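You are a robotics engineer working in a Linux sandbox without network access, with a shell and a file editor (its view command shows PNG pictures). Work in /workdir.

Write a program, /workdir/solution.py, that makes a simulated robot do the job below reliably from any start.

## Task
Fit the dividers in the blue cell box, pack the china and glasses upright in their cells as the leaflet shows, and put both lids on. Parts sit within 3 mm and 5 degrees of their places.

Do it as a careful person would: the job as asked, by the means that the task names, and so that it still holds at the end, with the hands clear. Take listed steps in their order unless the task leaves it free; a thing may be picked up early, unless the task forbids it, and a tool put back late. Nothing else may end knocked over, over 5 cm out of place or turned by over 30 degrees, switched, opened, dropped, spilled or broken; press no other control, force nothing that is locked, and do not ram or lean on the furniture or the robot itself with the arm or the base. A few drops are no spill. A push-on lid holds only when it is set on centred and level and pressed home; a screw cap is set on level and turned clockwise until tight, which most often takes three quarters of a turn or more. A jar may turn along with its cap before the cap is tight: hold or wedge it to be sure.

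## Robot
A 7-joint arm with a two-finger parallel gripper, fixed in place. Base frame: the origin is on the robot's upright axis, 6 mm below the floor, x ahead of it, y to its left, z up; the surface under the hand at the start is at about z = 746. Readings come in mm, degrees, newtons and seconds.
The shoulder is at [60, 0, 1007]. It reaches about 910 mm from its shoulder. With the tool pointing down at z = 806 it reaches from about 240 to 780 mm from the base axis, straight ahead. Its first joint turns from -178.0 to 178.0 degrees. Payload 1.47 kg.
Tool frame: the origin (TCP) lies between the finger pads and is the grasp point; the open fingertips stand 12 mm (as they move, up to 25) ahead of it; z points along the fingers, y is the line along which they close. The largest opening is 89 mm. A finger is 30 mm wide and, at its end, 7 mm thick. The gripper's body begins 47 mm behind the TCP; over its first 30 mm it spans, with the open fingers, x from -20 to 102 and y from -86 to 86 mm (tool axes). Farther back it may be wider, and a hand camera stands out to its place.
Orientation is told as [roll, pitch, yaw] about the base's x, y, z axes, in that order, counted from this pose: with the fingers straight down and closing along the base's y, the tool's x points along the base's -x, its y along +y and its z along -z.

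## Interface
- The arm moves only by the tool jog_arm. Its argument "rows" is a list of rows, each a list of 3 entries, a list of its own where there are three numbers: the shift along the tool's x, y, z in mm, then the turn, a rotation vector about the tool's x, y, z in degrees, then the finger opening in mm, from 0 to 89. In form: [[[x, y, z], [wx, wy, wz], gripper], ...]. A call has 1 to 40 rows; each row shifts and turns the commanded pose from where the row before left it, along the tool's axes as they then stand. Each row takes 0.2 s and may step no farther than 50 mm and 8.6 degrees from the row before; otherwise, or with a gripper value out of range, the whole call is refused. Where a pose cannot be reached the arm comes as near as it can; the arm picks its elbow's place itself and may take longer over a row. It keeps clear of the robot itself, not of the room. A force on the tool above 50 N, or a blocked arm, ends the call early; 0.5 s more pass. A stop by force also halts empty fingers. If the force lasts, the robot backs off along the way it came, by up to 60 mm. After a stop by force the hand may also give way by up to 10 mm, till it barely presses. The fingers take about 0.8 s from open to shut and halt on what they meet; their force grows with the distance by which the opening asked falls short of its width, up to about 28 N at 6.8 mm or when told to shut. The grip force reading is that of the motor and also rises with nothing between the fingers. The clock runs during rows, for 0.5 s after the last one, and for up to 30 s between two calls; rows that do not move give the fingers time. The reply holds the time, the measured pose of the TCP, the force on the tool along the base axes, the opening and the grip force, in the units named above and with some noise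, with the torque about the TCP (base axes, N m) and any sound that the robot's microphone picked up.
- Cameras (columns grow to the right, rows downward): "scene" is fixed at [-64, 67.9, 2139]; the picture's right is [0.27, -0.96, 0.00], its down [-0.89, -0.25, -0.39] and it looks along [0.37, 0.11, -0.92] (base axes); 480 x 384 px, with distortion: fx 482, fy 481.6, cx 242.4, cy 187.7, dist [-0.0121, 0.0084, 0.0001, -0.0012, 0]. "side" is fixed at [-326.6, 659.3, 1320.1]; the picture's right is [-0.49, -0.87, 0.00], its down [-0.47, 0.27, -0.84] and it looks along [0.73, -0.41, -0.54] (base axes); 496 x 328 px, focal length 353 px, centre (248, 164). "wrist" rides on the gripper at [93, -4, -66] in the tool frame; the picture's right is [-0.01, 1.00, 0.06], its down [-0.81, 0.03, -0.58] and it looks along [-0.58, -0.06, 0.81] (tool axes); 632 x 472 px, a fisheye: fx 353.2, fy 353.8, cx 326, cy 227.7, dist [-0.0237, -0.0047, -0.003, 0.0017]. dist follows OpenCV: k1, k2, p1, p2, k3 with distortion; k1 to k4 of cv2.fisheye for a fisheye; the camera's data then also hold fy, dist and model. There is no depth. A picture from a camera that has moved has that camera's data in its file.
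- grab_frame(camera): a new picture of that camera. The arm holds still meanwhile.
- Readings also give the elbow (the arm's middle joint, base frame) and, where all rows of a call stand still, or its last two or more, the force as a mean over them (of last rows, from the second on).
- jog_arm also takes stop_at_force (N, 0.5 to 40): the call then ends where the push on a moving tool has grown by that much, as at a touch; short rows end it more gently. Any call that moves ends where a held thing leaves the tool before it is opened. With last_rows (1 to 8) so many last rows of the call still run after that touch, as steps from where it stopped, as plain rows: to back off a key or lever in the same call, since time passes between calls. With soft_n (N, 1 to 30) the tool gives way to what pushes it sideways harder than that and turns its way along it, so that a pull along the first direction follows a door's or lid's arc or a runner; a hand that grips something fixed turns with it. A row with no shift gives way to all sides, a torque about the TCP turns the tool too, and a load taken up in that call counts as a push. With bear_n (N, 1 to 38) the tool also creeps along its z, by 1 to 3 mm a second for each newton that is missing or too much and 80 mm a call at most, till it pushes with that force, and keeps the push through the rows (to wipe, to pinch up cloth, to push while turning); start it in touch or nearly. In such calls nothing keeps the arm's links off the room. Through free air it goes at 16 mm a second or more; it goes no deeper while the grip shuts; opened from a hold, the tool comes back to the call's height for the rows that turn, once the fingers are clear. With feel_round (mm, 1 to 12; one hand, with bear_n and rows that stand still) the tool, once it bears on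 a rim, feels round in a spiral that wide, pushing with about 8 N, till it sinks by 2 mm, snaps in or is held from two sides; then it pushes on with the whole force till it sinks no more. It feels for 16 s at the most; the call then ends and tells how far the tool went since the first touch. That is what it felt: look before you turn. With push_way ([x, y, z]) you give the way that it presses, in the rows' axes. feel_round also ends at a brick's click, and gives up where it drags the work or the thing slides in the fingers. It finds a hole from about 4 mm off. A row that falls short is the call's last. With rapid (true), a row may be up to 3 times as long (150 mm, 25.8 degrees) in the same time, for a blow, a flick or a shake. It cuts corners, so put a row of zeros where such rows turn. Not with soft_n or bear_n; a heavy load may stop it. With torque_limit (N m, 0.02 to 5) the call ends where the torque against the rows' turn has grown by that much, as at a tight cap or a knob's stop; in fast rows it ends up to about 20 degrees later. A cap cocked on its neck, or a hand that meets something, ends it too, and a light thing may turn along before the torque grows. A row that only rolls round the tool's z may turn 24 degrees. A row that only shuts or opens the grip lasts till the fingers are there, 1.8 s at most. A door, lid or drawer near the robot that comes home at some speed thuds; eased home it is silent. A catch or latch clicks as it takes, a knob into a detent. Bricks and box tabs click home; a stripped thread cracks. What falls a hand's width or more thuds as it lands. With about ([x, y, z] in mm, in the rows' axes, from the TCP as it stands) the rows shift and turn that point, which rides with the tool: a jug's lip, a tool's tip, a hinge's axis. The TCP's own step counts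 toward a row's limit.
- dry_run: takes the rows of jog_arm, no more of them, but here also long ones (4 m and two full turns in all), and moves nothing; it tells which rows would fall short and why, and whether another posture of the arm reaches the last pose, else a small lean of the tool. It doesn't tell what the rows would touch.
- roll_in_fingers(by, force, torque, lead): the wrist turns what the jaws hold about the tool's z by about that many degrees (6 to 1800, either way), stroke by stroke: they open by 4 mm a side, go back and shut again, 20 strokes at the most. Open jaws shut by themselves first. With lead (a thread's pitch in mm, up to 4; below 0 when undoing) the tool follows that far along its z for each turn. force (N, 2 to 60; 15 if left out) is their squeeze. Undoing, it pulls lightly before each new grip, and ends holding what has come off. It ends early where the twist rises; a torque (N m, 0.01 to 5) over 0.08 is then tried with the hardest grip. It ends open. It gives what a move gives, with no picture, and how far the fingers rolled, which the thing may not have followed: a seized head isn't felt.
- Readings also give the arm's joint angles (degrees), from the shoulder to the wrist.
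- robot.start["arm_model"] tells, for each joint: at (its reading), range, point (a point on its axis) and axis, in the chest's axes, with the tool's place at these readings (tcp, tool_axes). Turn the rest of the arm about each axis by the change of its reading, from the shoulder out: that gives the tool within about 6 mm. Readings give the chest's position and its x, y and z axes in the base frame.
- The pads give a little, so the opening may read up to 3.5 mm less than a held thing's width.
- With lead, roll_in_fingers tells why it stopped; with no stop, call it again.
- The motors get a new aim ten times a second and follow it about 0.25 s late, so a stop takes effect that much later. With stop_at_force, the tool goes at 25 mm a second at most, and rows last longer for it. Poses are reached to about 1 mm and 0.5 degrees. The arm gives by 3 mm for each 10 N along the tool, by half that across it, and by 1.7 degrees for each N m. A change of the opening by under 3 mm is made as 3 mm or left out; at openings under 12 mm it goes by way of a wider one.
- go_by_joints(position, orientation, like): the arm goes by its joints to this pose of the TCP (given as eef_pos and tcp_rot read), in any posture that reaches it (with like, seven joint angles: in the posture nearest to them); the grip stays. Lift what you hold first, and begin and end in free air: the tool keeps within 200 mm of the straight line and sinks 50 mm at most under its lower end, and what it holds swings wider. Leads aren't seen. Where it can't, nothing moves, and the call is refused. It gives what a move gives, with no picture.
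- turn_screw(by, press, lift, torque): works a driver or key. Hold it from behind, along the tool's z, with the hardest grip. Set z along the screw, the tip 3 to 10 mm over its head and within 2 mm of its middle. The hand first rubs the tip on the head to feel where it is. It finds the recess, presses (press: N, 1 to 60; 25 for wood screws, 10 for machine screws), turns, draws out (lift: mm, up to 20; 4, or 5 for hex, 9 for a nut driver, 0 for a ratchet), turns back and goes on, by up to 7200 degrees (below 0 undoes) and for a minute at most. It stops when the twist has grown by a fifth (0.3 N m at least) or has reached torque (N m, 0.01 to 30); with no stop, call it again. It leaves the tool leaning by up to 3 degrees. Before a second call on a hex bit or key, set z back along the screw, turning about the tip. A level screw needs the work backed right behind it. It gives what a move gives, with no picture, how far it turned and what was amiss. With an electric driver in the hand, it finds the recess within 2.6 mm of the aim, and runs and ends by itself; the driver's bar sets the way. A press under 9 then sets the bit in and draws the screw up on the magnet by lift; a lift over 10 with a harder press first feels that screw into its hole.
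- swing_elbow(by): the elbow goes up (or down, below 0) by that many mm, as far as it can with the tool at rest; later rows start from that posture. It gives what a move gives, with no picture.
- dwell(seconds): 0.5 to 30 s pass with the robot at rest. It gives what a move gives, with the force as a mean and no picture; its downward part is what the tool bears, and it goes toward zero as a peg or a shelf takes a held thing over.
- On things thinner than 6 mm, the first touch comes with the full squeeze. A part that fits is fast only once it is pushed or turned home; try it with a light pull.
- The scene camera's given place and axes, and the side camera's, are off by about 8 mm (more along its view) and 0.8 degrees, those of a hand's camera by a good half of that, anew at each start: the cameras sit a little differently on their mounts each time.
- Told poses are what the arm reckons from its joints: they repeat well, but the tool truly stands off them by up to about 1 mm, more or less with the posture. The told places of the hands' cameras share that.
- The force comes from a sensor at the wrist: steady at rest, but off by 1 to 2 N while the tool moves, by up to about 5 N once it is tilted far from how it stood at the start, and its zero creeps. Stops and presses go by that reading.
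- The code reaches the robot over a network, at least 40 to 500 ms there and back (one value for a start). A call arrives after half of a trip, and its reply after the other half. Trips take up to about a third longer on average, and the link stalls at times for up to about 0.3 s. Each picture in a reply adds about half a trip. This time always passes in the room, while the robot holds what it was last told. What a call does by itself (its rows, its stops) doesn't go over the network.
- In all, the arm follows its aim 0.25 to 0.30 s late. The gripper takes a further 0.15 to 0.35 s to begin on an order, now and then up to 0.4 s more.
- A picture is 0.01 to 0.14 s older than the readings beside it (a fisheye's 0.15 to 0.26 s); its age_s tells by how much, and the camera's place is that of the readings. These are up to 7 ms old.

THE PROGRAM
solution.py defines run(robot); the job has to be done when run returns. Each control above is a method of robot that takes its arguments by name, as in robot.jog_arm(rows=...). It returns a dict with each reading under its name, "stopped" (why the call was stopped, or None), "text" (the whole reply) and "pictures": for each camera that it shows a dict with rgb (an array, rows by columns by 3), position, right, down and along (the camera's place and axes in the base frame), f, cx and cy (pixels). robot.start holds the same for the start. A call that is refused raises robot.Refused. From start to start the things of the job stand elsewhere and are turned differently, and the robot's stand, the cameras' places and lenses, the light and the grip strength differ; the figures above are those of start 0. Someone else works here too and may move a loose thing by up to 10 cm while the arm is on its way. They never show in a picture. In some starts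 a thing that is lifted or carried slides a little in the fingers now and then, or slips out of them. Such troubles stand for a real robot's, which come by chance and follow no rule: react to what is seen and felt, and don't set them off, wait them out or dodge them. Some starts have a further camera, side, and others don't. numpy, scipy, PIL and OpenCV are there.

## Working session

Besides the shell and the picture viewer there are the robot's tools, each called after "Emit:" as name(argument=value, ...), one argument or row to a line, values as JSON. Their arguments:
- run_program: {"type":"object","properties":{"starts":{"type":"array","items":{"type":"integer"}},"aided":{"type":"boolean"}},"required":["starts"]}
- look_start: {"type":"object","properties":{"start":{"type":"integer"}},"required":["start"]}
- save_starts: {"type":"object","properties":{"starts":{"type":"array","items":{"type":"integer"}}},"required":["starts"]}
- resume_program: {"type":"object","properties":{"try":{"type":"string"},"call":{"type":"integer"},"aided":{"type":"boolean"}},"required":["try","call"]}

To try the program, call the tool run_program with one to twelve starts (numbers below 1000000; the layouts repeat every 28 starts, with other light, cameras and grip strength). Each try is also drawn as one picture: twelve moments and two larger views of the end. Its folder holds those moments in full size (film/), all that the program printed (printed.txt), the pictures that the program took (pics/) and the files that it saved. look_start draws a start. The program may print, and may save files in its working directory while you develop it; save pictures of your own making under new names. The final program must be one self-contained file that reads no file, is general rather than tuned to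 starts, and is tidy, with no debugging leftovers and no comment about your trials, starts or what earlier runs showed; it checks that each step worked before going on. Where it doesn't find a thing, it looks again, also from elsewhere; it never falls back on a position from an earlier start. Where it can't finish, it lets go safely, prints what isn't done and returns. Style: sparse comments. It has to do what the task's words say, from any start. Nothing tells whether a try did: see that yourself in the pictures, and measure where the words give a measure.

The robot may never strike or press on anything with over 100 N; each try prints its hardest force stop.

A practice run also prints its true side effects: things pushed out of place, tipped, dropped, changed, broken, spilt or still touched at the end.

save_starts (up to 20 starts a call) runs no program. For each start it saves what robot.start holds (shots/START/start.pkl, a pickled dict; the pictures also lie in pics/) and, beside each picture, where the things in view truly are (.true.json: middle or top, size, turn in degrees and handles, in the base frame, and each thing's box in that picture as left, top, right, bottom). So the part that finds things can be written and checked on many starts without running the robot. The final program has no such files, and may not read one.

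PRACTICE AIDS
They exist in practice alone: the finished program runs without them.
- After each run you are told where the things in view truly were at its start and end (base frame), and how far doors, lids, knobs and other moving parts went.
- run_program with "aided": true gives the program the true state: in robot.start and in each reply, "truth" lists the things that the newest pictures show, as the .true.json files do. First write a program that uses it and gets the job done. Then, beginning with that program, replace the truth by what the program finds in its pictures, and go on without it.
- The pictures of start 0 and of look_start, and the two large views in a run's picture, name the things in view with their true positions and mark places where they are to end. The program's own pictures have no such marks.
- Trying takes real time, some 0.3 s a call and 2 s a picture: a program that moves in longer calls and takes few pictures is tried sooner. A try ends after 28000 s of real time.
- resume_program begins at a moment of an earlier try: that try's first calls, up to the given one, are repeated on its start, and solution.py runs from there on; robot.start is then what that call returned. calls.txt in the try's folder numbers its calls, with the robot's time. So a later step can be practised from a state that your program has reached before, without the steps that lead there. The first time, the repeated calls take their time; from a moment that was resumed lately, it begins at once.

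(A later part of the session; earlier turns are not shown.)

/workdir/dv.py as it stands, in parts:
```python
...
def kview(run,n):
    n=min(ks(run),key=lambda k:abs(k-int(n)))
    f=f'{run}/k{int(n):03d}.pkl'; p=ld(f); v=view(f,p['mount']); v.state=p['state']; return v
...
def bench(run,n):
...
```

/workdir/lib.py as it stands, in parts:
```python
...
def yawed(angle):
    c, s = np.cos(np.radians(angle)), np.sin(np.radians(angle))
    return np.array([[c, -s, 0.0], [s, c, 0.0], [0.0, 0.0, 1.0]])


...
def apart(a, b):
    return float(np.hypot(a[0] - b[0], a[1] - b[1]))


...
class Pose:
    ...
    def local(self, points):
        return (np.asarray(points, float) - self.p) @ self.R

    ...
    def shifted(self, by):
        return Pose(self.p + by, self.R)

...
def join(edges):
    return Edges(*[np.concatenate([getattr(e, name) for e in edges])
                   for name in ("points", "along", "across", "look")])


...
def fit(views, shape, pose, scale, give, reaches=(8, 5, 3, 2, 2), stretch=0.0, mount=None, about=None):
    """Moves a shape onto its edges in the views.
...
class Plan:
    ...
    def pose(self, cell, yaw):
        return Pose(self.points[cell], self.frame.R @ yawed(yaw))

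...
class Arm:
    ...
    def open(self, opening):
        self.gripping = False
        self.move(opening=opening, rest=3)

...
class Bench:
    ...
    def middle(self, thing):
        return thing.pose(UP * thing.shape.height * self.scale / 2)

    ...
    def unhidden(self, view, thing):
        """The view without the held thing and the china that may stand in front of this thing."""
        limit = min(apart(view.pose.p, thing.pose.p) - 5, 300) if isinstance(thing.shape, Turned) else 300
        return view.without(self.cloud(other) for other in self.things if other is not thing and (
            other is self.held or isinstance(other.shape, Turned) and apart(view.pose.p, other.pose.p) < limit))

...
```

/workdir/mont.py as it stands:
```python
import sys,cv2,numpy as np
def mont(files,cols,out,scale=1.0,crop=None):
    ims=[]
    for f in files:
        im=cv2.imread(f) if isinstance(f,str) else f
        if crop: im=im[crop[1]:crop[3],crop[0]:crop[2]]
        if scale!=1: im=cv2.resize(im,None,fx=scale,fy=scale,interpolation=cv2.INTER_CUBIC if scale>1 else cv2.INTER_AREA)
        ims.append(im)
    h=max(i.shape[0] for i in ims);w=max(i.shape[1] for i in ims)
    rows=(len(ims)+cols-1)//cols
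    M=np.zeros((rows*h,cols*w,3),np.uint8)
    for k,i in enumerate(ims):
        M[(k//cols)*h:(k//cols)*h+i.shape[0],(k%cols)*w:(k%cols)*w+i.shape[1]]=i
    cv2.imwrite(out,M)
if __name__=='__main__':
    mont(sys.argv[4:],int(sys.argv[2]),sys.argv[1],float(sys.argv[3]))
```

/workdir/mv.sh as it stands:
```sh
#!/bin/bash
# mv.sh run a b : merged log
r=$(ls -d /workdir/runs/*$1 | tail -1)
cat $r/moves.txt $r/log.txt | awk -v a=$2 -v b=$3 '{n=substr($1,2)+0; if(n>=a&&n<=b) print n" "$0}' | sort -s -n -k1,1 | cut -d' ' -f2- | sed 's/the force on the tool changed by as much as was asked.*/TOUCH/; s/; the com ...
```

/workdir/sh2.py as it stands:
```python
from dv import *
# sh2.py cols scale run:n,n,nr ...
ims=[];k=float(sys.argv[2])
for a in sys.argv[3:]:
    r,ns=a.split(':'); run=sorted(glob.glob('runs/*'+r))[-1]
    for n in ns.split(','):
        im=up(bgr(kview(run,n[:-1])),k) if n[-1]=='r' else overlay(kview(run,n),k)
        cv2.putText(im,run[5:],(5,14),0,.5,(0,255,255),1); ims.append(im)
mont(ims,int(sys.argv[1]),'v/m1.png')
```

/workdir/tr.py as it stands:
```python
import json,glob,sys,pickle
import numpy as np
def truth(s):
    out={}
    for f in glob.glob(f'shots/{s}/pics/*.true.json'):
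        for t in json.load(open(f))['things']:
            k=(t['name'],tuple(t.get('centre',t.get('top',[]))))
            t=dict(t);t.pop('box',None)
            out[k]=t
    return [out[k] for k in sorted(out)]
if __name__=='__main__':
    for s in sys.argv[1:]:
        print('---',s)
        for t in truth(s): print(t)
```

```bash
cd /workdir && ls runs/031_start146 runs/031_start146/*/ | head -40; sed -n '50,170p' runs/031_start146/calls.txt | cut -c1-200
```

```text
runs/031_start146:
calls.txt
film
film.png
printed.txt
solution.py

runs/031_start146/film/:
00_0s.png
01_18s.png
02_41s.png
03_60s.png
04_88s.png
05_106s.png
06_141s.png
07_168s.png
08_203s.png
09_240s.png
10_284s.png
11_319s.png
50 92.2 s jog_arm
51 93.2 s jog_arm
52 93.5 s grab_frame
53 99.2 s jog_arm
54 100.2 s jog_arm
55 100.4 s grab_frame
56 106.0 s jog_arm
57 107.3 s jog_arm
58 107.5 s grab_frame
59 109.4 s jog_arm
60 113.5 s jog_arm
61 113.7 s grab_frame
62 115.0 s jog_arm
63 116.8 s jog_arm
64 121.8 s jog_arm
65 122.1 s grab_frame
66 125.4 s jog_arm
67 126.4 s jog_arm
68 126.6 s grab_frame
69 128.2 s jog_arm
70 129.3 s jog_arm
71 132.5 s jog_arm
72 132.7 s grab_frame
73 134.1 s jog_arm
74 140.6 s jog_arm
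75 143.8 s jog_arm
76 145.6 s jog_arm
77 147.4 s jog_arm
78 148.8 s jog_arm
79 153.0 s jog_arm
80 154.0 s jog_arm
81 154.2 s grab_frame
82 159.0 s jog_arm
83 160.0 s jog_arm
84 160.3 s grab_frame
85 168.0 s jog_arm
86 169.0 s jog_arm
87 169.3 s grab_frame
88 171.2 s jog_arm
89 175.2 s jog_arm
90 175.5 s grab_frame
91 176.9 s jog_arm
92 178.1 s jog_arm
93 180.1 s jog_arm
94 185.1 s jog_arm
95 185.3 s grab_frame
96 191.5 s jog_arm
97 192.6 s jog_arm
98 192.9 s grab_frame
99 194.4 s jog_arm
100 195.5 s jog_arm
101 198.7 s jog_arm
102 198.9 s grab_frame
103 200.4 s jog_arm
104 201.6 s jog_arm
105 202.8 s jog_arm
106 209.4 s jog_arm
107 212.2 s jog_arm
108 214.0 s jog_arm
109 215.8 s jog_arm
110 217.2 s jog_arm
111 221.2 s jog_arm
112 222.2 s jog_arm
113 222.4 s grab_frame
114 227.7 s jog_arm
115 228.7 s jog_arm
116 229.0 s grab_frame
117 232.9 s jog_arm
118 233.9 s jog_arm
119 234.1 s grab_frame
120 236.1 s jog_arm
121 240.1 s jog_arm
122 240.3 s grab_frame
123 241.7 s jog_arm
124 242.9 s jog_arm
125 244.9 s jog_arm
126 249.9 s jog_arm
127 250.1 s grab_frame
128 253.6 s jog_arm
129 254.7 s jog_arm
130 254.9 s grab_frame
131 256.4 s jog_arm
132 257.4 s jog_arm
133 260.6 s jog_arm
134 260.9 s grab_frame
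135 262.3 s jog_arm
136 263.4 s jog_arm
137 270.1 s jog_arm
138 273.2 s jog_arm
139 275.2 s jog_arm
140 277.0 s jog_arm
141 278.4 s jog_arm
142 283.2 s jog_arm
143 284.2 s jog_arm
144 284.5 s grab_frame
145 290.4 s jog_arm
146 291.4 s jog_arm
147 291.7 s grab_frame
148 295.4 s jog_arm
149 296.4 s jog_arm
150 296.6 s grab_frame
151 298.5 s jog_arm
152 302.3 s jog_arm
153 304.1 s jog_arm
154 308.5 s jog_arm
155 309.5 s jog_arm
156 309.8 s grab_frame
157 312.1 s jog_arm
158 313.1 s jog_arm
159 313.3 s grab_frame
160 319.0 s jog_arm
```

```bash
cd /workdir && cat > solution.py <<'E'
import pickle
def run(robot):
    print(robot.start["text"][:160].replace("\n"," "))
    r=robot.grab_frame(camera="wrist"); p=dict(r['pictures']['wrist'])
    p.update(eef=robot.start['eef_pos'],rot=robot.start['tcp_rot'],gap=robot.start['finger_gap'])
    pickle.dump(p,open('frame.pkl','wb'))
E
```

```text
(no output)
```

Emit:
resume_program(
  try="029_start146",
  call=149,
)

```text
start 146: the program ran to its end; ended at 297 s after 1 calls; force stops 0; side effects: none; picture: runs/032_start146/film.png
truly, at the start (base frame, mm): long divider middle [713.0, -117.0, 770.0], turned 121.0 degrees; long divider middle [669.0, -143.0, 770.0], turned 121.0 degrees; short divider middle [691.0, -130.0, 770.0], turned 121.0 degrees; short divider middle [646.0, -157.0, 770.0], turned 121.0 degrees; short divider middle [624.0, -170.0, 770.0], turned 121.0 degrees; cordial glass middle [378.0, 274.0, 781.0], turned 28.0 degrees; cordial glass middle [389.0, 582.0, 781.0], turned -107.0 degrees; cordial glass middle [442.0, 537.0, 781.0], turned 35.0 degrees; cordial glass middle [760.0, 302.0, 781.0], turned -155.0 degrees; egg cup middle [216.0, 569.0, 774.0], turned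 -168.0 degrees; egg cup middle [519.0, 450.0, 774.0], turned -118.0 degrees; egg cup middle [396.0, 440.0, 774.0], turned 141.0 degrees; egg cup middle [315.0, 485.0, 774.0], turned 88.0 degrees; salt shaker middle [416.0, 325.0, 779.0], turned -117.0 degrees; pepper shaker middle [655.0, 401.0, 779.0], turned -68.0 degrees; posy vase middle [521.0, 347.0, 781.0], turned -72.0 degrees
truly, at the end (base frame, mm): long divider middle [652.0, 208.0, 769.0], turned 114.0 degrees; long divider middle [601.0, 185.0, 769.0], turned -66.0 degrees; short divider middle [626.0, 197.0, 769.0], turned -156.0 degrees; short divider middle [652.0, -154.0, 770.0], turned 121.0 degrees; short divider middle [629.0, -167.0, 770.0], turned 121.0 degrees; cordial glass middle [378.0, 274.0, 781.0], turned 28.0 degrees; cordial glass middle [389.0, 582.0, 781.0], turned -107.0 degrees; cordial glass middle [442.0, 537.0, 781.0], turned 35.0 degrees; cordial glass middle [760.0, 302.0, 781.0], turned -155.0 degrees; egg cup middle [216.0, 569.0, 774.0], turned -168.0 degrees; egg cup middle [519.0, 450.0, 774.0], turned -118.0 degrees; egg cup middle [396.0, 440.0, 774.0], turned 141.0 degrees; egg cup middle [315.0, 485.0, 774.0], turned 88.0 degrees; salt shaker middle [416.0, 325.0, 779.0], turned -117.0 degrees; pepper shaker middle [655.0, 401.0, 779.0], turned -68.0 degrees; posy vase middle [521.0, 347.0, 781.0], turned -72.0 degrees
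t: 296.4 eef_pos: [624.0, -170.1, 876.6] tcp_rot: [0.0, -0.1, 120.7] force: [-0.6, -0.3, 0.3] wrist_torque: [0.05, -0.1, 0.0] finger_gap: 88.3 grip_force: 0.1 j
```

Emit:
resume_program(
  try="029_start146",
  call=152,
)

```text
start 146: the program ran to its end; ended at 303 s after 1 calls; force stops 0; side effects: china short is still touched; picture: runs/033_start146/film.png
truly, at the start (base frame, mm): long divider middle [713.0, -117.0, 770.0], turned 121.0 degrees; long divider middle [669.0, -143.0, 770.0], turned 121.0 degrees; short divider middle [691.0, -130.0, 770.0], turned 121.0 degrees; short divider middle [646.0, -157.0, 770.0], turned 121.0 degrees; short divider middle [624.0, -170.0, 770.0], turned 121.0 degrees; cordial glass middle [378.0, 274.0, 781.0], turned 28.0 degrees; cordial glass middle [389.0, 582.0, 781.0], turned -107.0 degrees; cordial glass middle [442.0, 537.0, 781.0], turned 35.0 degrees; cordial glass middle [760.0, 302.0, 781.0], turned -155.0 degrees; egg cup middle [216.0, 569.0, 774.0], turned -168.0 degrees; egg cup middle [519.0, 450.0, 774.0], turned -118.0 degrees; egg cup middle [396.0, 440.0, 774.0], turned 141.0 degrees; egg cup middle [315.0, 485.0, 774.0], turned 88.0 degrees; salt shaker middle [416.0, 325.0, 779.0], turned -117.0 degrees; pepper shaker middle [655.0, 401.0, 779.0], turned -68.0 degrees; posy vase middle [521.0, 347.0, 781.0], turned -72.0 degrees
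truly, at the end (base frame, mm): long divider middle [652.0, 208.0, 769.0], turned 114.0 degrees; long divider middle [601.0, 185.0, 769.0], turned -66.0 degrees; short divider middle [626.0, 197.0, 769.0], turned -156.0 degrees; short divider middle [652.0, -154.0, 770.0], turned 121.0 degrees; short divider middle [629.0, -167.0, 770.0], turned 121.0 degrees; cordial glass middle [378.0, 274.0, 781.0], turned 28.0 degrees; cordial glass middle [389.0, 582.0, 781.0], turned -107.0 degrees; cordial glass middle [442.0, 537.0, 781.0], turned 35.0 degrees; cordial glass middle [760.0, 302.0, 781.0], turned -155.0 degrees; egg cup middle [216.0, 569.0, 774.0], turned -168.0 degrees; egg cup middle [519.0, 450.0, 774.0], turned -118.0 degrees; egg cup middle [396.0, 440.0, 774.0], turned 141.0 degrees; egg cup middle [315.0, 485.0, 774.0], turned 88.0 degrees; salt shaker middle [416.0, 325.0, 779.0], turned -117.0 degrees; pepper shaker middle [655.0, 401.0, 779.0], turned -68.0 degrees; posy vase middle [521.0, 347.0, 781.0], turned -72.0 degrees
t: 302.3 eef_pos: [626.5, -168.4, 816.2] tcp_rot: [0.0, -0.1, 120.7] force: [-0.5, -0.2, 0.2] wrist_torque: [0.04, -0.08, 0.0] finger_gap: 11.9 grip_force: 0.1
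```

Emit:
resume_program(
  try="029_start146",
  call=126,
)

```text
start 146: the program ran to its end; ended at 250 s after 1 calls; force stops 0; side effects: china short is still touched; picture: runs/034_start146/film.png
truly, at the start (base frame, mm): long divider middle [713.0, -117.0, 770.0], turned 121.0 degrees; long divider middle [669.0, -143.0, 770.0], turned 121.0 degrees; short divider middle [691.0, -130.0, 770.0], turned 121.0 degrees; short divider middle [646.0, -157.0, 770.0], turned 121.0 degrees; short divider middle [624.0, -170.0, 770.0], turned 121.0 degrees; cordial glass middle [378.0, 274.0, 781.0], turned 28.0 degrees; cordial glass middle [389.0, 582.0, 781.0], turned -107.0 degrees; cordial glass middle [442.0, 537.0, 781.0], turned 35.0 degrees; cordial glass middle [760.0, 302.0, 781.0], turned -155.0 degrees; egg cup middle [216.0, 569.0, 774.0], turned -168.0 degrees; egg cup middle [519.0, 450.0, 774.0], turned -118.0 degrees; egg cup middle [396.0, 440.0, 774.0], turned 141.0 degrees; egg cup middle [315.0, 485.0, 774.0], turned 88.0 degrees; salt shaker middle [416.0, 325.0, 779.0], turned -117.0 degrees; pepper shaker middle [655.0, 401.0, 779.0], turned -68.0 degrees; posy vase middle [521.0, 347.0, 781.0], turned -72.0 degrees
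truly, at the end (base frame, mm): long divider middle [650.0, 208.0, 769.0], turned 114.0 degrees; long divider middle [600.0, 185.0, 769.0], turned -66.0 degrees; short divider middle [694.0, -129.0, 873.0], turned 121.0 degrees; short divider middle [652.0, -154.0, 770.0], turned 121.0 degrees; short divider middle [629.0, -167.0, 770.0], turned 121.0 degrees; cordial glass middle [378.0, 274.0, 781.0], turned 28.0 degrees; cordial glass middle [389.0, 582.0, 781.0], turned -107.0 degrees; cordial glass middle [442.0, 537.0, 781.0], turned 35.0 degrees; cordial glass middle [760.0, 302.0, 781.0], turned -155.0 degrees; egg cup middle [216.0, 569.0, 774.0], turned -168.0 degrees; egg cup middle [519.0, 450.0, 774.0], turned -118.0 degrees; egg cup middle [396.0, 440.0, 774.0], turned 141.0 degrees; egg cup middle [315.0, 485.0, 774.0], turned 88.0 degrees; salt shaker middle [416.0, 325.0, 779.0], turned -117.0 degrees; pepper shaker middle [655.0, 401.0, 779.0], turned -68.0 degrees; posy vase middle [521.0, 347.0, 781.0], turned -72.0 degrees
t: 249.9 eef_pos: [693.8, -128.1, 901.9] tcp_rot: [-0.1, 0.1, 120.7] force: [-0.5, -0.3, 0.0] wrist_torque: [0.04, -0.07, 0.0] finger_gap: 4.1 grip_force: 26.1
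```

Emit:
resume_program(
  try="029_start146",
  call=146,
)

```text
start 146: the program ran to its end; ended at 292 s after 1 calls; force stops 0; side effects: none; picture: runs/035_start146/film.png
truly, at the start (base frame, mm): long divider middle [713.0, -117.0, 770.0], turned 121.0 degrees; long divider middle [669.0, -143.0, 770.0], turned 121.0 degrees; short divider middle [691.0, -130.0, 770.0], turned 121.0 degrees; short divider middle [646.0, -157.0, 770.0], turned 121.0 degrees; short divider middle [624.0, -170.0, 770.0], turned 121.0 degrees; cordial glass middle [378.0, 274.0, 781.0], turned 28.0 degrees; cordial glass middle [389.0, 582.0, 781.0], turned -107.0 degrees; cordial glass middle [442.0, 537.0, 781.0], turned 35.0 degrees; cordial glass middle [760.0, 302.0, 781.0], turned -155.0 degrees; egg cup middle [216.0, 569.0, 774.0], turned -168.0 degrees; egg cup middle [519.0, 450.0, 774.0], turned -118.0 degrees; egg cup middle [396.0, 440.0, 774.0], turned 141.0 degrees; egg cup middle [315.0, 485.0, 774.0], turned 88.0 degrees; salt shaker middle [416.0, 325.0, 779.0], turned -117.0 degrees; pepper shaker middle [655.0, 401.0, 779.0], turned -68.0 degrees; posy vase middle [521.0, 347.0, 781.0], turned -72.0 degrees
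truly, at the end (base frame, mm): long divider middle [652.0, 208.0, 769.0], turned 114.0 degrees; long divider middle [601.0, 185.0, 769.0], turned -66.0 degrees; short divider middle [626.0, 197.0, 769.0], turned -156.0 degrees; short divider middle [652.0, -154.0, 770.0], turned 121.0 degrees; short divider middle [629.0, -167.0, 770.0], turned 121.0 degrees; cordial glass middle [378.0, 274.0, 781.0], turned 28.0 degrees; cordial glass middle [389.0, 582.0, 781.0], turned -107.0 degrees; cordial glass middle [442.0, 537.0, 781.0], turned 35.0 degrees; cordial glass middle [760.0, 302.0, 781.0], turned -155.0 degrees; egg cup middle [216.0, 569.0, 774.0], turned -168.0 degrees; egg cup middle [519.0, 450.0, 774.0], turned -118.0 degrees; egg cup middle [396.0, 440.0, 774.0], turned 141.0 degrees; egg cup middle [315.0, 485.0, 774.0], turned 88.0 degrees; salt shaker middle [416.0, 325.0, 779.0], turned -117.0 degrees; pepper shaker middle [655.0, 401.0, 779.0], turned -68.0 degrees; posy vase middle [521.0, 347.0, 781.0], turned -72.0 degrees
t: 291.4 eef_pos: [619.6, 189.3, 966.6] tcp_rot: [0.0, -0.1, 120.6] force: [-0.4, -0.2, 0.4] wrist_torque: [0.05, -0.06, 0.0] finger_gap: 88.3 grip_force: 0.1 j
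```

```bash
cd /workdir && cat > t70.py <<'E'
from dv import *
import re
lib.note=lambda *a:None
for run in sys.argv[1:]:
  for l in open(run+'/log.txt'):
    m=re.match(r'#(\d+) sight (\w+ divider) \[([^\]]*)\]',l)
    if not m or not os.path.exists(f'{run}/k{int(m.group(1)):03d}.pkl'): continue
    n=int(m.group(1)); b=bench(run,n); v=kview(run,n); p=np.array(m.group(3).split(),float)
    th=min((t for t in b.things if t.shape.name==m.group(2)),key=lambda t:apart(t.pose.p,p))
    V=[b.unhidden(v,th)]; frame=Pose(b.middle(th),yawed(th.pose.yaw)); o=[]
    for y in (-8,-5,-3,0,3,5,8):
        f=fit(V,th.shape,th.pose.shifted(frame.R@[0,y,0]),b.scale,[1.5,4,.3,0,0,2],(6,4,3,2,2),about=frame)
        o.append('%5.1f:%.2f'%(frame.local(f.pose.p)[1],f.quality))
    print(run[-3:],n,m.group(2)[:5],'seen %.2f'%f.seen,' '.join(o))
E
python3 t70.py runs/030_start146 runs/030_start145 runs/019_start5[135]
```

```text
146 58 long  seen 0.95  -6.6:0.44  -4.1:0.55  -4.1:0.55  -0.1:0.91   4.0:0.52   4.0:0.51   9.1:0.19
146 61 long  seen 0.29  -7.6:0.56  -4.1:0.73  -3.9:0.45   0.1:0.84   4.2:0.60   4.2:0.58   7.9:0.33
146 89 long  seen 0.94  -6.0:0.35  -4.2:0.56  -4.2:0.56  -0.1:0.90   3.9:0.49   3.9:0.48   5.8:0.33
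146 92 long  seen 0.25  -8.1:0.29  -3.9:0.66  -3.8:0.70   0.1:0.77   4.2:0.64   4.2:0.59   8.1:0.27
146 123 short seen 1.00  -6.5:0.42  -4.0:0.59  -4.0:0.59  -0.0:0.91   4.0:0.52   4.0:0.52   5.5:0.37
146 126 short seen 0.32  -8.6:0.39  -3.9:0.74  -3.9:0.72  -0.0:0.75   4.0:0.59   5.1:0.60   7.7:0.10
146 152 short seen 1.00  -6.0:0.40  -3.9:0.62  -3.9:0.61   0.1:0.87   4.1:0.54   4.1:0.54   4.9:0.40
146 155 short seen 0.32  -9.1:0.28  -4.4:0.73  -4.4:0.72  -0.3:0.75   3.6:0.60   4.3:0.51   7.9:0.22
146 183 short seen 1.00  -6.5:0.42  -4.4:0.59  -2.4:0.49  -0.5:0.89   3.5:0.49   5.1:0.45   9.0:0.17
146 186 short seen 0.32  -8.1:0.28  -4.1:0.70  -3.8:0.41  -0.2:0.74   3.9:0.55   4.9:0.46   9.3:0.22
145 61 long  seen 0.94  -9.9:0.31  -3.7:0.48  -3.7:0.48   0.3:0.89   4.1:0.43   4.1:0.43   5.1:0.30
145 64 long  seen 0.27  -8.7:0.27  -4.4:0.70  -4.4:0.70  -0.6:0.81   3.5:0.54   4.6:0.42   7.7:0.09
145 93 long  seen 0.94  -5.4:0.32  -4.2:0.46  -4.1:0.46  -0.3:0.93   3.6:0.45   3.6:0.45   8.2:0.07
145 96 long  seen 0.25  -8.0:0.10  -4.0:0.56  -4.0:0.56  -0.1:0.88   3.8:0.59   3.8:0.58   8.5:0.09
145 122 short seen 1.00  -8.1:0.16  -4.2:0.54  -4.2:0.54  -0.2:0.80   3.7:0.38   3.7:0.38   9.3:0.11
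145 125 short seen 0.32  -7.6:0.07  -4.2:0.69  -4.2:0.69  -0.2:0.85   3.7:0.59   3.7:0.59   7.6:0.14
145 152 short seen 1.00  -6.3:0.32  -3.8:0.54  -3.8:0.54  -0.1:0.90   3.9:0.49   5.4:0.33   5.4:0.33
145 155 short seen 0.32  -8.1:0.22  -4.0:0.66  -4.0:0.67  -0.2:0.77   3.9:0.62   5.1:0.56   8.7:0.03
145 183 short seen 1.00  -5.3:0.43  -4.2:0.53  -4.1:0.52  -0.3:0.87   3.5:0.45   5.0:0.43   8.9:0.12
145 186 short seen 0.32  -8.3:0.15  -4.0:0.61  -4.0:0.61  -0.2:0.77   3.7:0.62   4.9:0.56   7.2:0.08Traceback (most recent call last):
  File "/workdir/t70.py", line 8, in <module>
    n=int(m.group(1)); b=bench(run,n); v=kview(run,n); p=np.array(m.group(3).split(),float)
                         ~~~~~^^^^^^^
  File "/workdir/dv.py", line 75, in bench
    b=(lib.Packer if hasattr(lib,'Packer') else Bench)(FakeRobot(run)); v=kview(run,n); st=v.state
                                                       ~~~~~~~~~^^^^^
  File "/workdir/dv.py", line 73, in __init__
    def __init__(s,run): s.start=ld(run+'/start.pkl')
                                 ~~^^^^^^^^^^^^^^^^^^
  File "/workdir/dv.py", line 5, in ld
    def ld(f): return pickle.load(open(f,'rb'))
                                  ~~~~^^^^^^^^
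FileNotFoundError: [Errno 2] No such file or directory: 'runs/019_start51/start.pkl'
```

Emit:
resume_program(
  try="029_start146",
  call=121,
)

```text
start 146: the program ran to its end; ended at 241 s after 1 calls; force stops 0; side effects: the hand isn't clear of china short; picture: runs/036_start146/film.png
truly, at the start (base frame, mm): long divider middle [713.0, -117.0, 770.0], turned 121.0 degrees; long divider middle [669.0, -143.0, 770.0], turned 121.0 degrees; short divider middle [691.0, -130.0, 770.0], turned 121.0 degrees; short divider middle [646.0, -157.0, 770.0], turned 121.0 degrees; short divider middle [624.0, -170.0, 770.0], turned 121.0 degrees; cordial glass middle [378.0, 274.0, 781.0], turned 28.0 degrees; cordial glass middle [389.0, 582.0, 781.0], turned -107.0 degrees; cordial glass middle [442.0, 537.0, 781.0], turned 35.0 degrees; cordial glass middle [760.0, 302.0, 781.0], turned -155.0 degrees; egg cup middle [216.0, 569.0, 774.0], turned -168.0 degrees; egg cup middle [519.0, 450.0, 774.0], turned -118.0 degrees; egg cup middle [396.0, 440.0, 774.0], turned 141.0 degrees; egg cup middle [315.0, 485.0, 774.0], turned 88.0 degrees; salt shaker middle [416.0, 325.0, 779.0], turned -117.0 degrees; pepper shaker middle [655.0, 401.0, 779.0], turned -68.0 degrees; posy vase middle [521.0, 347.0, 781.0], turned -72.0 degrees
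truly, at the end (base frame, mm): long divider middle [650.0, 208.0, 769.0], turned 114.0 degrees; long divider middle [600.0, 185.0, 769.0], turned -66.0 degrees; short divider middle [691.0, -130.0, 770.0], turned 121.0 degrees; short divider middle [646.0, -157.0, 770.0], turned 121.0 degrees; short divider middle [624.0, -170.0, 770.0], turned 121.0 degrees; cordial glass middle [378.0, 274.0, 781.0], turned 28.0 degrees; cordial glass middle [389.0, 582.0, 781.0], turned -107.0 degrees; cordial glass middle [442.0, 537.0, 781.0], turned 35.0 degrees; cordial glass middle [760.0, 302.0, 781.0], turned -155.0 degrees; egg cup middle [216.0, 569.0, 774.0], turned -168.0 degrees; egg cup middle [519.0, 450.0, 774.0], turned -118.0 degrees; egg cup middle [396.0, 440.0, 774.0], turned 141.0 degrees; egg cup middle [315.0, 485.0, 774.0], turned 88.0 degrees; salt shaker middle [416.0, 325.0, 779.0], turned -117.0 degrees; pepper shaker middle [655.0, 401.0, 779.0], turned -68.0 degrees; posy vase middle [521.0, 347.0, 781.0], turned -72.0 degrees
t: 240.1 eef_pos: [690.9, -130.1, 798.9] tcp_rot: [0.0, 0.0, 120.7] force: [-0.2, -0.9, 0.3] wrist_torque: [0.13, -0.02, 0.01] finger_gap: 12.4 grip_force: 0.1
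```

Emit:
resume_program(
  try="029_start145",
  call=230,
)

```text
start 145: the program ran to its end; ended at 439 s after 1 calls; force stops 0; side effects: china short on the floor; picture: runs/037_start145/film.png
truly, at the start (base frame, mm): long divider middle [552.0, 151.0, 759.0], turned 138.0 degrees; long divider middle [518.0, 114.0, 759.0], turned 138.0 degrees; short divider middle [535.0, 132.0, 759.0], turned 138.0 degrees; short divider middle [502.0, 95.0, 759.0], turned 138.0 degrees; short divider middle [459.0, 69.0, 753.0], turned 126.0 degrees; cordial glass middle [181.0, 448.0, 769.0], turned -58.0 degrees; cordial glass middle [113.0, 512.0, 769.0], turned 163.0 degrees; cordial glass middle [70.0, 634.0, 769.0], turned 20.0 degrees; cordial glass middle [160.0, 383.0, 769.0], turned 157.0 degrees; egg cup middle [269.0, 552.0, 763.0], turned 8.0 degrees; egg cup middle [32.0, 760.0, 763.0], turned 93.0 degrees; egg cup middle [301.0, 267.0, 763.0], turned -116.0 degrees; egg cup middle [303.0, 602.0, 763.0], turned -53.0 degrees; salt shaker middle [-84.0, 617.0, 767.0], turned -17.0 degrees; pepper shaker middle [-21.0, 533.0, 767.0], turned 38.0 degrees; posy vase middle [217.0, 710.0, 770.0], turned -104.0 degrees
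truly, at the end (base frame, mm): long divider middle [405.0, 417.0, 758.0], turned -51.0 degrees; long divider middle [363.0, 383.0, 758.0], turned -51.0 degrees; short divider middle [384.0, 400.0, 758.0], turned -141.0 degrees; short divider middle [501.0, 95.0, 759.0], turned 138.0 degrees; short divider middle [453.0, 30.0, -6.0], turned -97.0 degrees; cordial glass middle [181.0, 448.0, 769.0], turned -58.0 degrees; cordial glass middle [113.0, 512.0, 769.0], turned 163.0 degrees; cordial glass middle [70.0, 634.0, 769.0], turned 20.0 degrees; cordial glass middle [160.0, 383.0, 769.0], turned 157.0 degrees; egg cup middle [269.0, 552.0, 763.0], turned 8.0 degrees; egg cup middle [32.0, 760.0, 763.0], turned 93.0 degrees; egg cup middle [301.0, 267.0, 763.0], turned -116.0 degrees; egg cup middle [303.0, 602.0, 763.0], turned -53.0 degrees; salt shaker middle [-84.0, 617.0, 767.0], turned -17.0 degrees; pepper shaker middle [-21.0, 533.0, 767.0], turned 38.0 degrees; posy vase middle [217.0, 710.0, 770.0], turned -104.0 degrees
taken
```

```bash
cd /workdir && sed -n '140,200p' runs/037_start145/calls.txt | awk '{printf "%s:%s%s ", $1,$2,substr($4,1,1)}'; echo; ./mv.sh 030_start145 118 215 | grep "grip \|sight\|closed"; python3 sh2.py 2 1 030_start145:122,125,152,155 && echo ok
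```

```text
140:263.4j 141:269.8j 142:272.6j 143:274.2j 144:275.9j 145:277.2j 146:281.8j 147:282.7j 148:282.8g 149:285.6j 150:287.1g 151:290.8j 152:291.6j 153:291.8g 154:295.0j 155:295.9j 156:296.0g 157:299.4j 158:300.2j 159:300.4g 160:302.4j 161:303.2j 162:303.3g 163:308.9j 164:309.8j 165:309.9g 166:319.8j 167:320.6j 168:320.8g 169:322.5j 170:323.4j 171:323.6g 172:329.3j 173:330.2j 174:330.4g 175:336.3j 176:337.2j 177:337.3g 178:339.5j 179:340.4j 180:340.5g 181:345.9j 182:346.8j 183:347.0g 184:355.4j 185:356.2j 186:356.4g 187:358.3j 188:359.2j 189:359.3g 190:364.9j 191:365.8j 192:365.9g 193:373.0j 194:373.9j 195:374.0g 196:375.9j 197:376.8j 198:376.9g 199:382.7j 200:383.6j 
#119 grip short divider 0.00 [404.9 9.8 781.1 116.8 0.0 0.0 0.0]
#122 sight short divider [459.1 68.8 732.2] [0.1 0.2 0.0] -0.15 0.80 1.00
#125 sight short divider [459.1 69.1 732.2] [0.1 0.3 -0.0] 0.03 0.85 0.69
#127 closed 4.20 4.01 [-0.0 0.0 49.3] [0.0 0.0 48.9] [0.2 -0.5 -0.5]
#149 grip short divider 0.00 [493.2 15.6 786.8 122.2 0.0 0.0 -0.0]
#152 sight short divider [535.0 132.5 738.0] [0.0 0.1 0.0] -0.16 0.90 1.00
#155 sight short divider [535.1 132.7 738.0] [0.1 0.2 -0.0] -0.20 0.77 0.68
#157 closed 4.20 4.01 [-0.4 0.0 49.0] [0.0 0.0 48.9] [0.2 -0.6 -0.4]
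#180 grip short divider 0.00 [451.5 12.2 786.8 125.6 0.0 0.0 -0.0]
#183 sight short divider [501.4 95.5 738.0] [0.2 0.2 0.0] -0.11 0.87 1.00
#186 sight short divider [501.6 95.6 738.0] [0.2 0.1 -0.0] -0.20 0.77 0.70
#188 closed 4.20 4.01 [0.3 0.0 49.0] [0.0 0.0 48.9] [0.1 -0.8 -0.5]
#209 grip glass 0.00 [395.1 75.4 812.1 180.0 0.0 0.0 0.0]
#212 sight glass [160.2 382.2 731.5] [0.5 0.1 0.1] 0.00 0.84 1.00
#215 sight glass [160.3 382.2 731.7] [0.1 -0.1 0.2] 0.00 0.85 0.95
ok
```

View /workdir/v/m1.png

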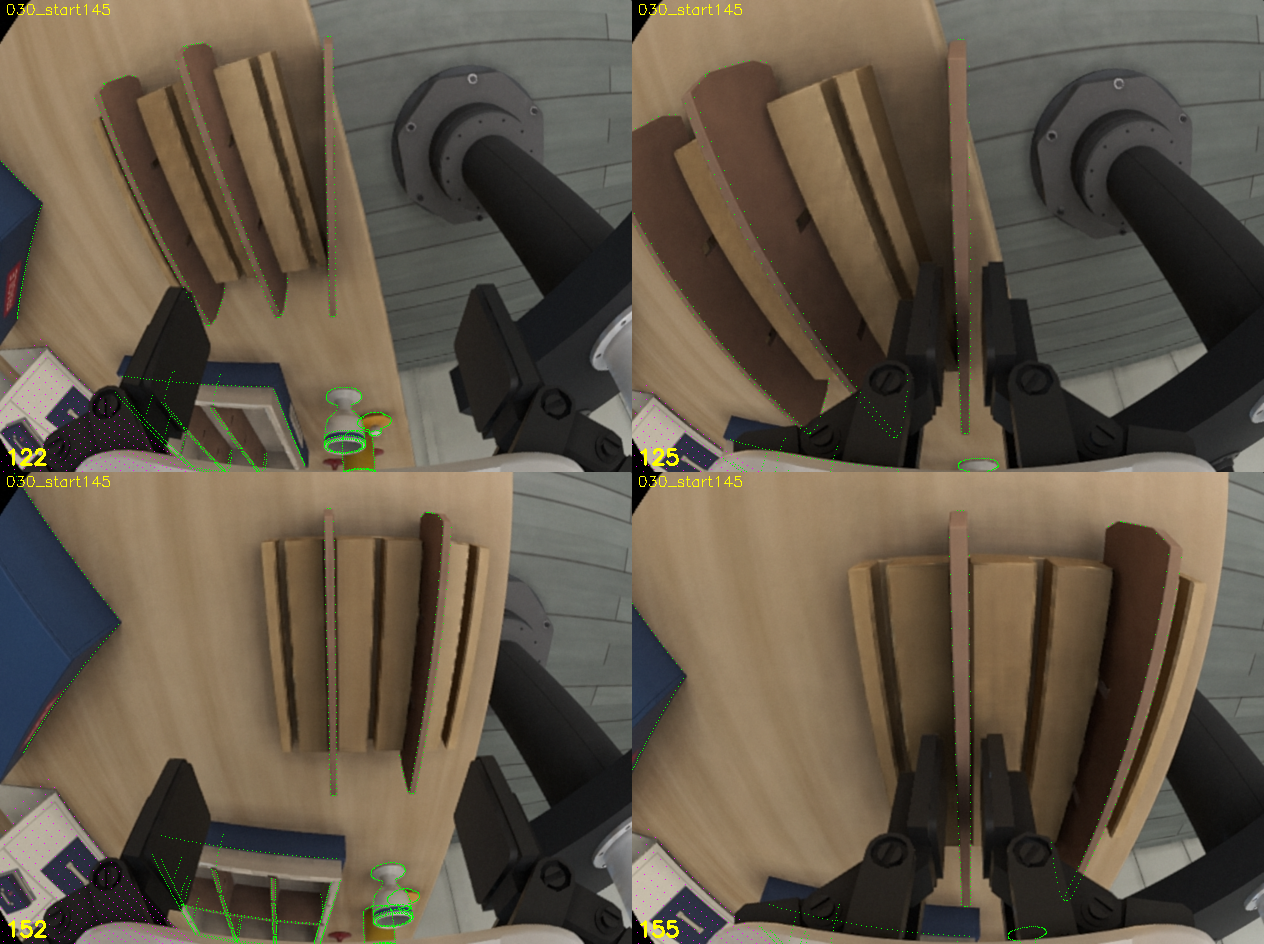

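```bash
cd /workdir && sed -n '40,150p' runs/037_start145/calls.txt | awk '{printf "%s:%s%s ", $1,$2,substr($4,1,1)}'; echo; ls runs/037_start145/film
```

```text
40:55.3g 41:59.1j 42:60.8g 43:65.5j 44:66.3j 45:66.5g 46:87.1j 47:88.0j 48:88.1g 49:98.0j 50:99.4j 51:100.3j 52:100.4g 53:102.4j 54:103.2j 55:103.4g 56:109.0j 57:109.9j 58:110.1g 59:115.8j 60:116.8j 61:116.9g 62:118.7j 63:122.5j 64:122.7g 65:123.8j 66:125.7j 67:130.7j 68:130.8g 69:136.4j 70:137.3j 71:137.4g 72:138.8j 73:139.7j 74:142.7j 75:142.9g 76:144.1j 77:145.1j 78:146.2j 79:152.6j 80:155.3j 81:156.9j 82:158.6j 83:159.9j 84:162.8j 85:164.7g 86:170.4j 87:171.2j 88:171.3g 89:175.9j 90:176.8j 91:176.9g 92:180.4j 93:181.3j 94:181.4g 95:183.2j 96:187.1j 97:187.2g 98:188.3j 99:190.0j 100:194.9j 101:195.0g 102:200.6j 103:201.4j 104:201.6g 105:202.9j 106:203.8j 107:206.9j 108:207.0g 109:208.2j 110:209.2j 111:210.3j 112:216.7j 113:219.4j 114:221.1j 115:222.7j 116:224.0j 117:227.2j 118:228.1j 119:228.2g 120:233.0j 121:233.9j 122:234.0g 123:237.5j 124:238.4j 125:238.5g 126:240.3j 127:244.2j 128:244.4g 129:245.6j 130:247.4j 131:252.3j 132:252.5g 133:255.8j 134:256.7j 135:256.8g 136:258.2j 137:259.1j 138:262.1j 139:262.2g 140:263.4j 141:269.8j 142:272.6j 143:274.2j 144:275.9j 145:277.2j 146:281.8j 147:282.7j 148:282.8g 149:285.6j 150:287.1g 
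00_0s.png
01_19s.png
02_48s.png
03_66s.png
04_109s.png
05_131s.png
06_165s.png
07_201s.png
08_256s.png
09_302s.png
10_376s.png
11_439s.png
```

```bash
cd /workdir && python3 - <<'E'
from dv import *
ims=[]
for f in sorted(glob.glob('runs/037_start145/film/*.png'))[1:10]:
    im=cv2.imread(f); cv2.putText(im,f.split('/')[-1],(75,20),0,.7,(0,0,255),2); ims.append(im[:,70:570])
mont(ims,3,'v/m1.png')
E
```

```text
(no output)
```

View /workdir/v/m1.png

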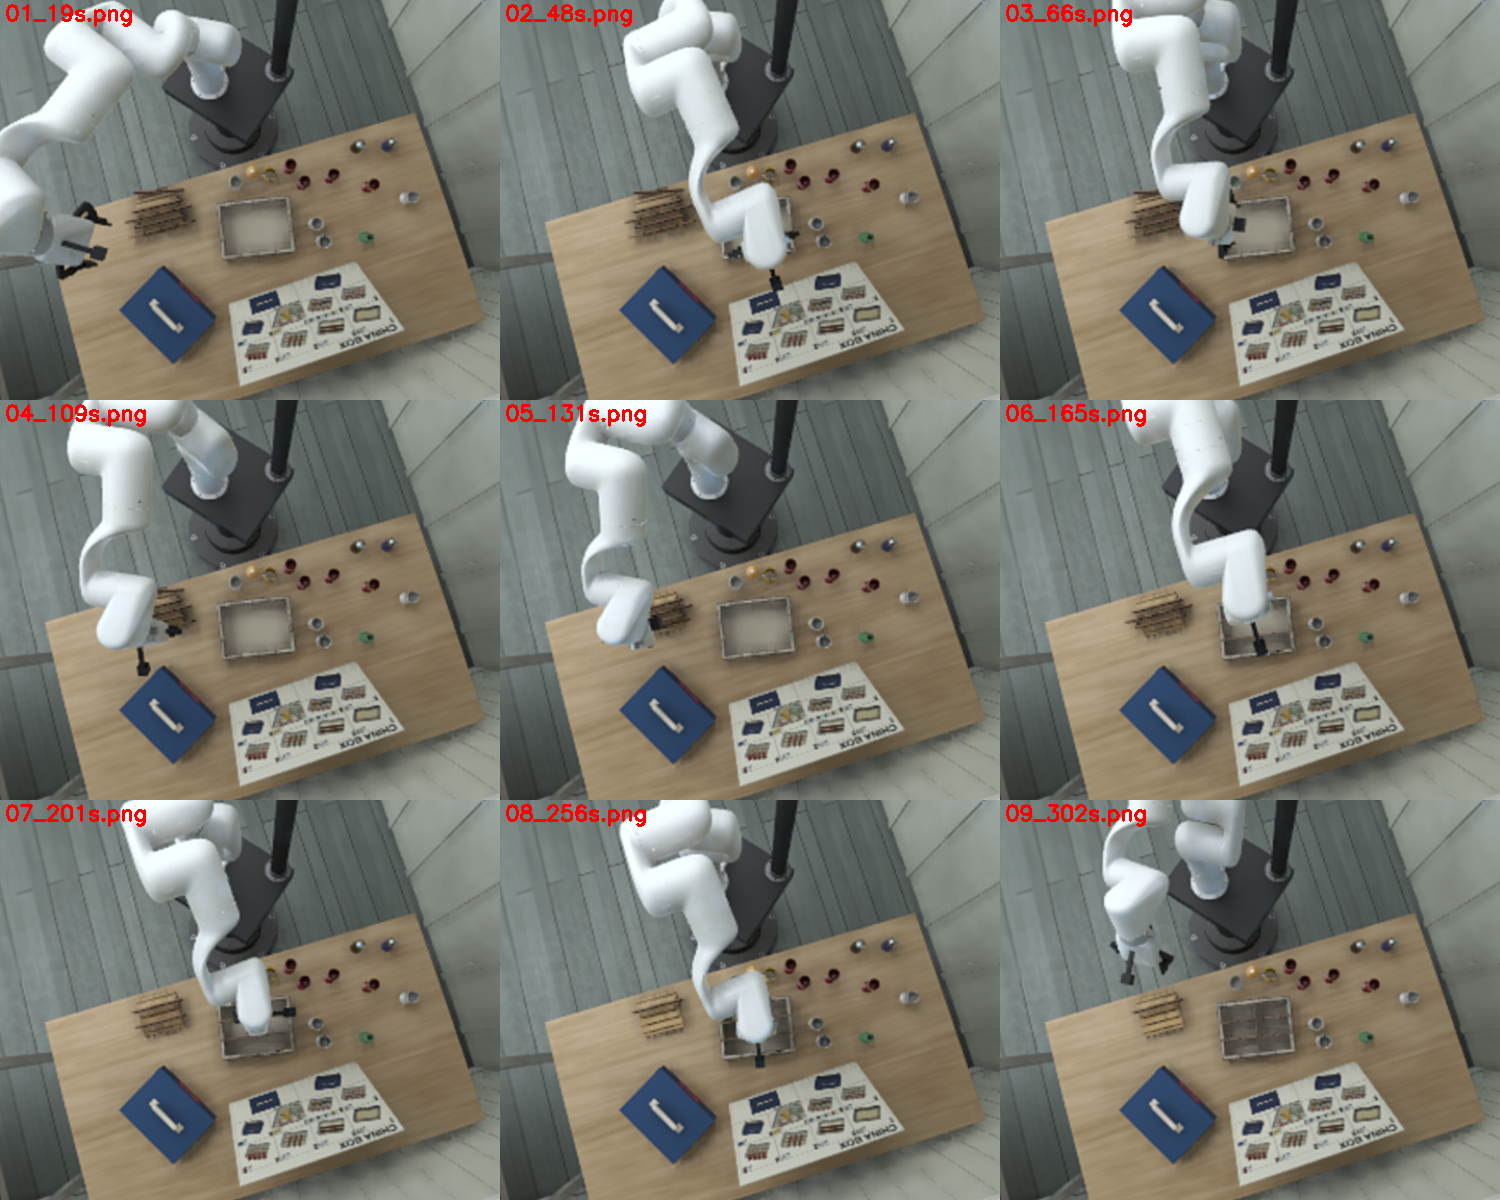

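```bash
cd /workdir && cat > solution.py <<'E'
import pickle
def run(robot):
    print(robot.start["text"][:160].replace("\n"," "))
    r=robot.grab_frame(camera="wrist"); p=dict(r['pictures']['wrist'])
    p.update(eef=robot.start['eef_pos'],rot=robot.start['tcp_rot'],gap=robot.start['finger_gap'])
    pickle.dump(p,open('frame.pkl','wb'))
    for t in r.get('truth') or []:
        if 'divider' in t['name']: print({k:v for k,v in t.items() if k not in('box','size')})
E
```

```text
(no output)
```

Emit:
resume_program(
  try="029_start145",
  call=65,
  aided=true,
)

```text
start 145: the program ran to its end; ended at 124 s after 1 calls; force stops 0; side effects: none; picture: runs/038_start145/film.png
truly, at the start (base frame, mm): long divider middle [552.0, 151.0, 759.0], turned 138.0 degrees; long divider middle [518.0, 114.0, 759.0], turned 138.0 degrees; short divider middle [535.0, 132.0, 759.0], turned 138.0 degrees; short divider middle [502.0, 95.0, 759.0], turned 138.0 degrees; short divider middle [459.0, 69.0, 753.0], turned 126.0 degrees; cordial glass middle [181.0, 448.0, 769.0], turned -58.0 degrees; cordial glass middle [113.0, 512.0, 769.0], turned 163.0 degrees; cordial glass middle [70.0, 634.0, 769.0], turned 20.0 degrees; cordial glass middle [160.0, 383.0, 769.0], turned 157.0 degrees; egg cup middle [269.0, 552.0, 763.0], turned 8.0 degrees; egg cup middle [32.0, 760.0, 763.0], turned 93.0 degrees; egg cup middle [301.0, 267.0, 763.0], turned -116.0 degrees; egg cup middle [303.0, 602.0, 763.0], turned -53.0 degrees; salt shaker middle [-84.0, 617.0, 767.0], turned -17.0 degrees; pepper shaker middle [-21.0, 533.0, 767.0], turned 38.0 degrees; posy vase middle [217.0, 710.0, 770.0], turned -104.0 degrees
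truly, at the end (base frame, mm): long divider middle [552.0, 151.0, 759.0], turned 138.0 degrees; long divider middle [518.0, 114.0, 759.0], turned 138.0 degrees; short divider middle [535.0, 132.0, 759.0], turned 138.0 degrees; short divider middle [502.0, 95.0, 759.0], turned 138.0 degrees; short divider middle [459.0, 69.0, 753.0], turned 126.0 degrees; cordial glass middle [181.0, 448.0, 769.0], turned -58.0 degrees; cordial glass middle [113.0, 512.0, 769.0], turned 163.0 degrees; cordial glass middle [70.0, 634.0, 769.0], turned 20.0 degrees; cordial glass middle [160.0, 383.0, 769.0], turned 157.0 degrees; egg cup middle [269.0, 552.0, 763.0], turned 8.0 degrees; egg cup middle [32.0, 760.0, 763.0], turned 93.0 degrees; egg cup middle [301.0, 267.0, 763.0], turned -116.0 degrees; egg cup middle [303.0, 602.0, 763.0], turned -53.0 degrees; salt shaker middle [-84.0, 617.0, 767.0], turned -17.0 degrees; pepper shaker middle [-21.0, 533.0, 767.0], turned 38.0 degrees; posy vase middle [217.0, 710.0, 770.0], turned -104.0 degrees
t: 123.8 eef_pos: [551.6, 150.6, 787.8] tcp_rot: [0.1, 0.1, 138.2] force: [-0.1, -0.5, -0.2] wrist_torque: [0.09, -0.01, 0.01] finger_gap: 12.5 grip_force: 0.1 
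{'name': 'long divider', 'centre': [552.0, 151.0, 759.0], 'yaw': 138.0, 'tilt': 0, 'foot_top_z': [738.0, 780.0]}
{'name': 'long divider', 'centre': [518.0, 114.0, 759.0], 'yaw': 138.0, 'tilt': 0, 'foot_top_z': [738.0, 780.0]}
{'name': 'short divider', 'centre': [535.0, 132.0, 759.0], 'yaw': 138.0, 'tilt': 0, 'foot_top_z': [738.0, 780.0]}
{'name': 'short divider', 'centre': [502.0, 95.0, 759.0], 'yaw': 138.0, 'tilt': 0, 'foot_top_z': [738.0, 780.0]}
{'name': 'short divider', 'centre': [459.0, 69.0, 753.0], 'yaw': 126.0, 'tilt': 0, 'foot_top_z': [732.0, 775.0]}
```

Emit:
resume_program(
  try="029_start145",
  call=66,
  aided=true,
)

```text
start 145: the program ran to its end; ended at 126 s after 1 calls; force stops 0; side effects: china short on the floor; china long is still touched; picture: runs/039_start145/film.png
truly, at the start (base frame, mm): long divider middle [552.0, 151.0, 759.0], turned 138.0 degrees; long divider middle [518.0, 114.0, 759.0], turned 138.0 degrees; short divider middle [535.0, 132.0, 759.0], turned 138.0 degrees; short divider middle [502.0, 95.0, 759.0], turned 138.0 degrees; short divider middle [459.0, 69.0, 753.0], turned 126.0 degrees; cordial glass middle [181.0, 448.0, 769.0], turned -58.0 degrees; cordial glass middle [113.0, 512.0, 769.0], turned 163.0 degrees; cordial glass middle [70.0, 634.0, 769.0], turned 20.0 degrees; cordial glass middle [160.0, 383.0, 769.0], turned 157.0 degrees; egg cup middle [269.0, 552.0, 763.0], turned 8.0 degrees; egg cup middle [32.0, 760.0, 763.0], turned 93.0 degrees; egg cup middle [301.0, 267.0, 763.0], turned -116.0 degrees; egg cup middle [303.0, 602.0, 763.0], turned -53.0 degrees; salt shaker middle [-84.0, 617.0, 767.0], turned -17.0 degrees; pepper shaker middle [-21.0, 533.0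, 767.0], turned 38.0 degrees; posy vase middle [217.0, 710.0, 770.0], turned -104.0 degrees
truly, at the end (base frame, mm): long divider middle [552.0, 151.0, 759.0], turned 138.0 degrees; long divider middle [518.0, 113.0, 759.0], turned 138.0 degrees; short divider middle [535.0, 132.0, 759.0], turned 138.0 degrees; short divider middle [501.0, 95.0, 759.0], turned 138.0 degrees; short divider middle [453.0, 30.0, -6.0], turned -97.0 degrees; cordial glass middle [181.0, 448.0, 769.0], turned -58.0 degrees; cordial glass middle [113.0, 512.0, 769.0], turned 163.0 degrees; cordial glass middle [70.0, 634.0, 769.0], turned 20.0 degrees; cordial glass middle [160.0, 383.0, 769.0], turned 157.0 degrees; egg cup middle [269.0, 552.0, 763.0], turned 8.0 degrees; egg cup middle [32.0, 760.0, 763.0], turned 93.0 degrees; egg cup middle [301.0, 267.0, 763.0], turned -116.0 degrees; egg cup middle [303.0, 602.0, 763.0], turned -53.0 degrees; salt shaker middle [-84.0, 617.0, 767.0], turned -17.0 degrees; pepper shaker middle [-21.0, 533.0, 767.0], turned 38.0 degrees; posy vase middle [217.0, 710.0, 770.0], turned -104.0 degrees
t: 125.7 eef_pos: [551.6, 150.6, 787.7] tcp_rot: [0.1, 0.1, 138.2] force: [-0.1, -0.3, -0.3] mean force: [-0.1, -0.42, -0.31] wrist_torque: [0.06, -0.01, 0.01] 
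{'name': 'long divider', 'centre': [552.0, 151.0, 759.0], 'yaw': 138.0, 'tilt': 0, 'foot_top_z': [738.0, 780.0]}
{'name': 'long divider', 'centre': [518.0, 113.0, 759.0], 'yaw': 138.0, 'tilt': 0, 'foot_top_z': [738.0, 780.0]}
{'name': 'short divider', 'centre': [535.0, 132.0, 759.0], 'yaw': 138.0, 'tilt': 0, 'foot_top_z': [738.0, 780.0]}
{'name': 'short divider', 'centre': [501.0, 95.0, 759.0], 'yaw': 138.0, 'tilt': 0, 'foot_top_z': [738.0, 780.0]}
{'name': 'short divider', 'centre': [453.0, 30.0, -6.0], 'yaw': -97.0, 'tilt': 90, 'foot_top_z': [-8.0, -4.0]}
```

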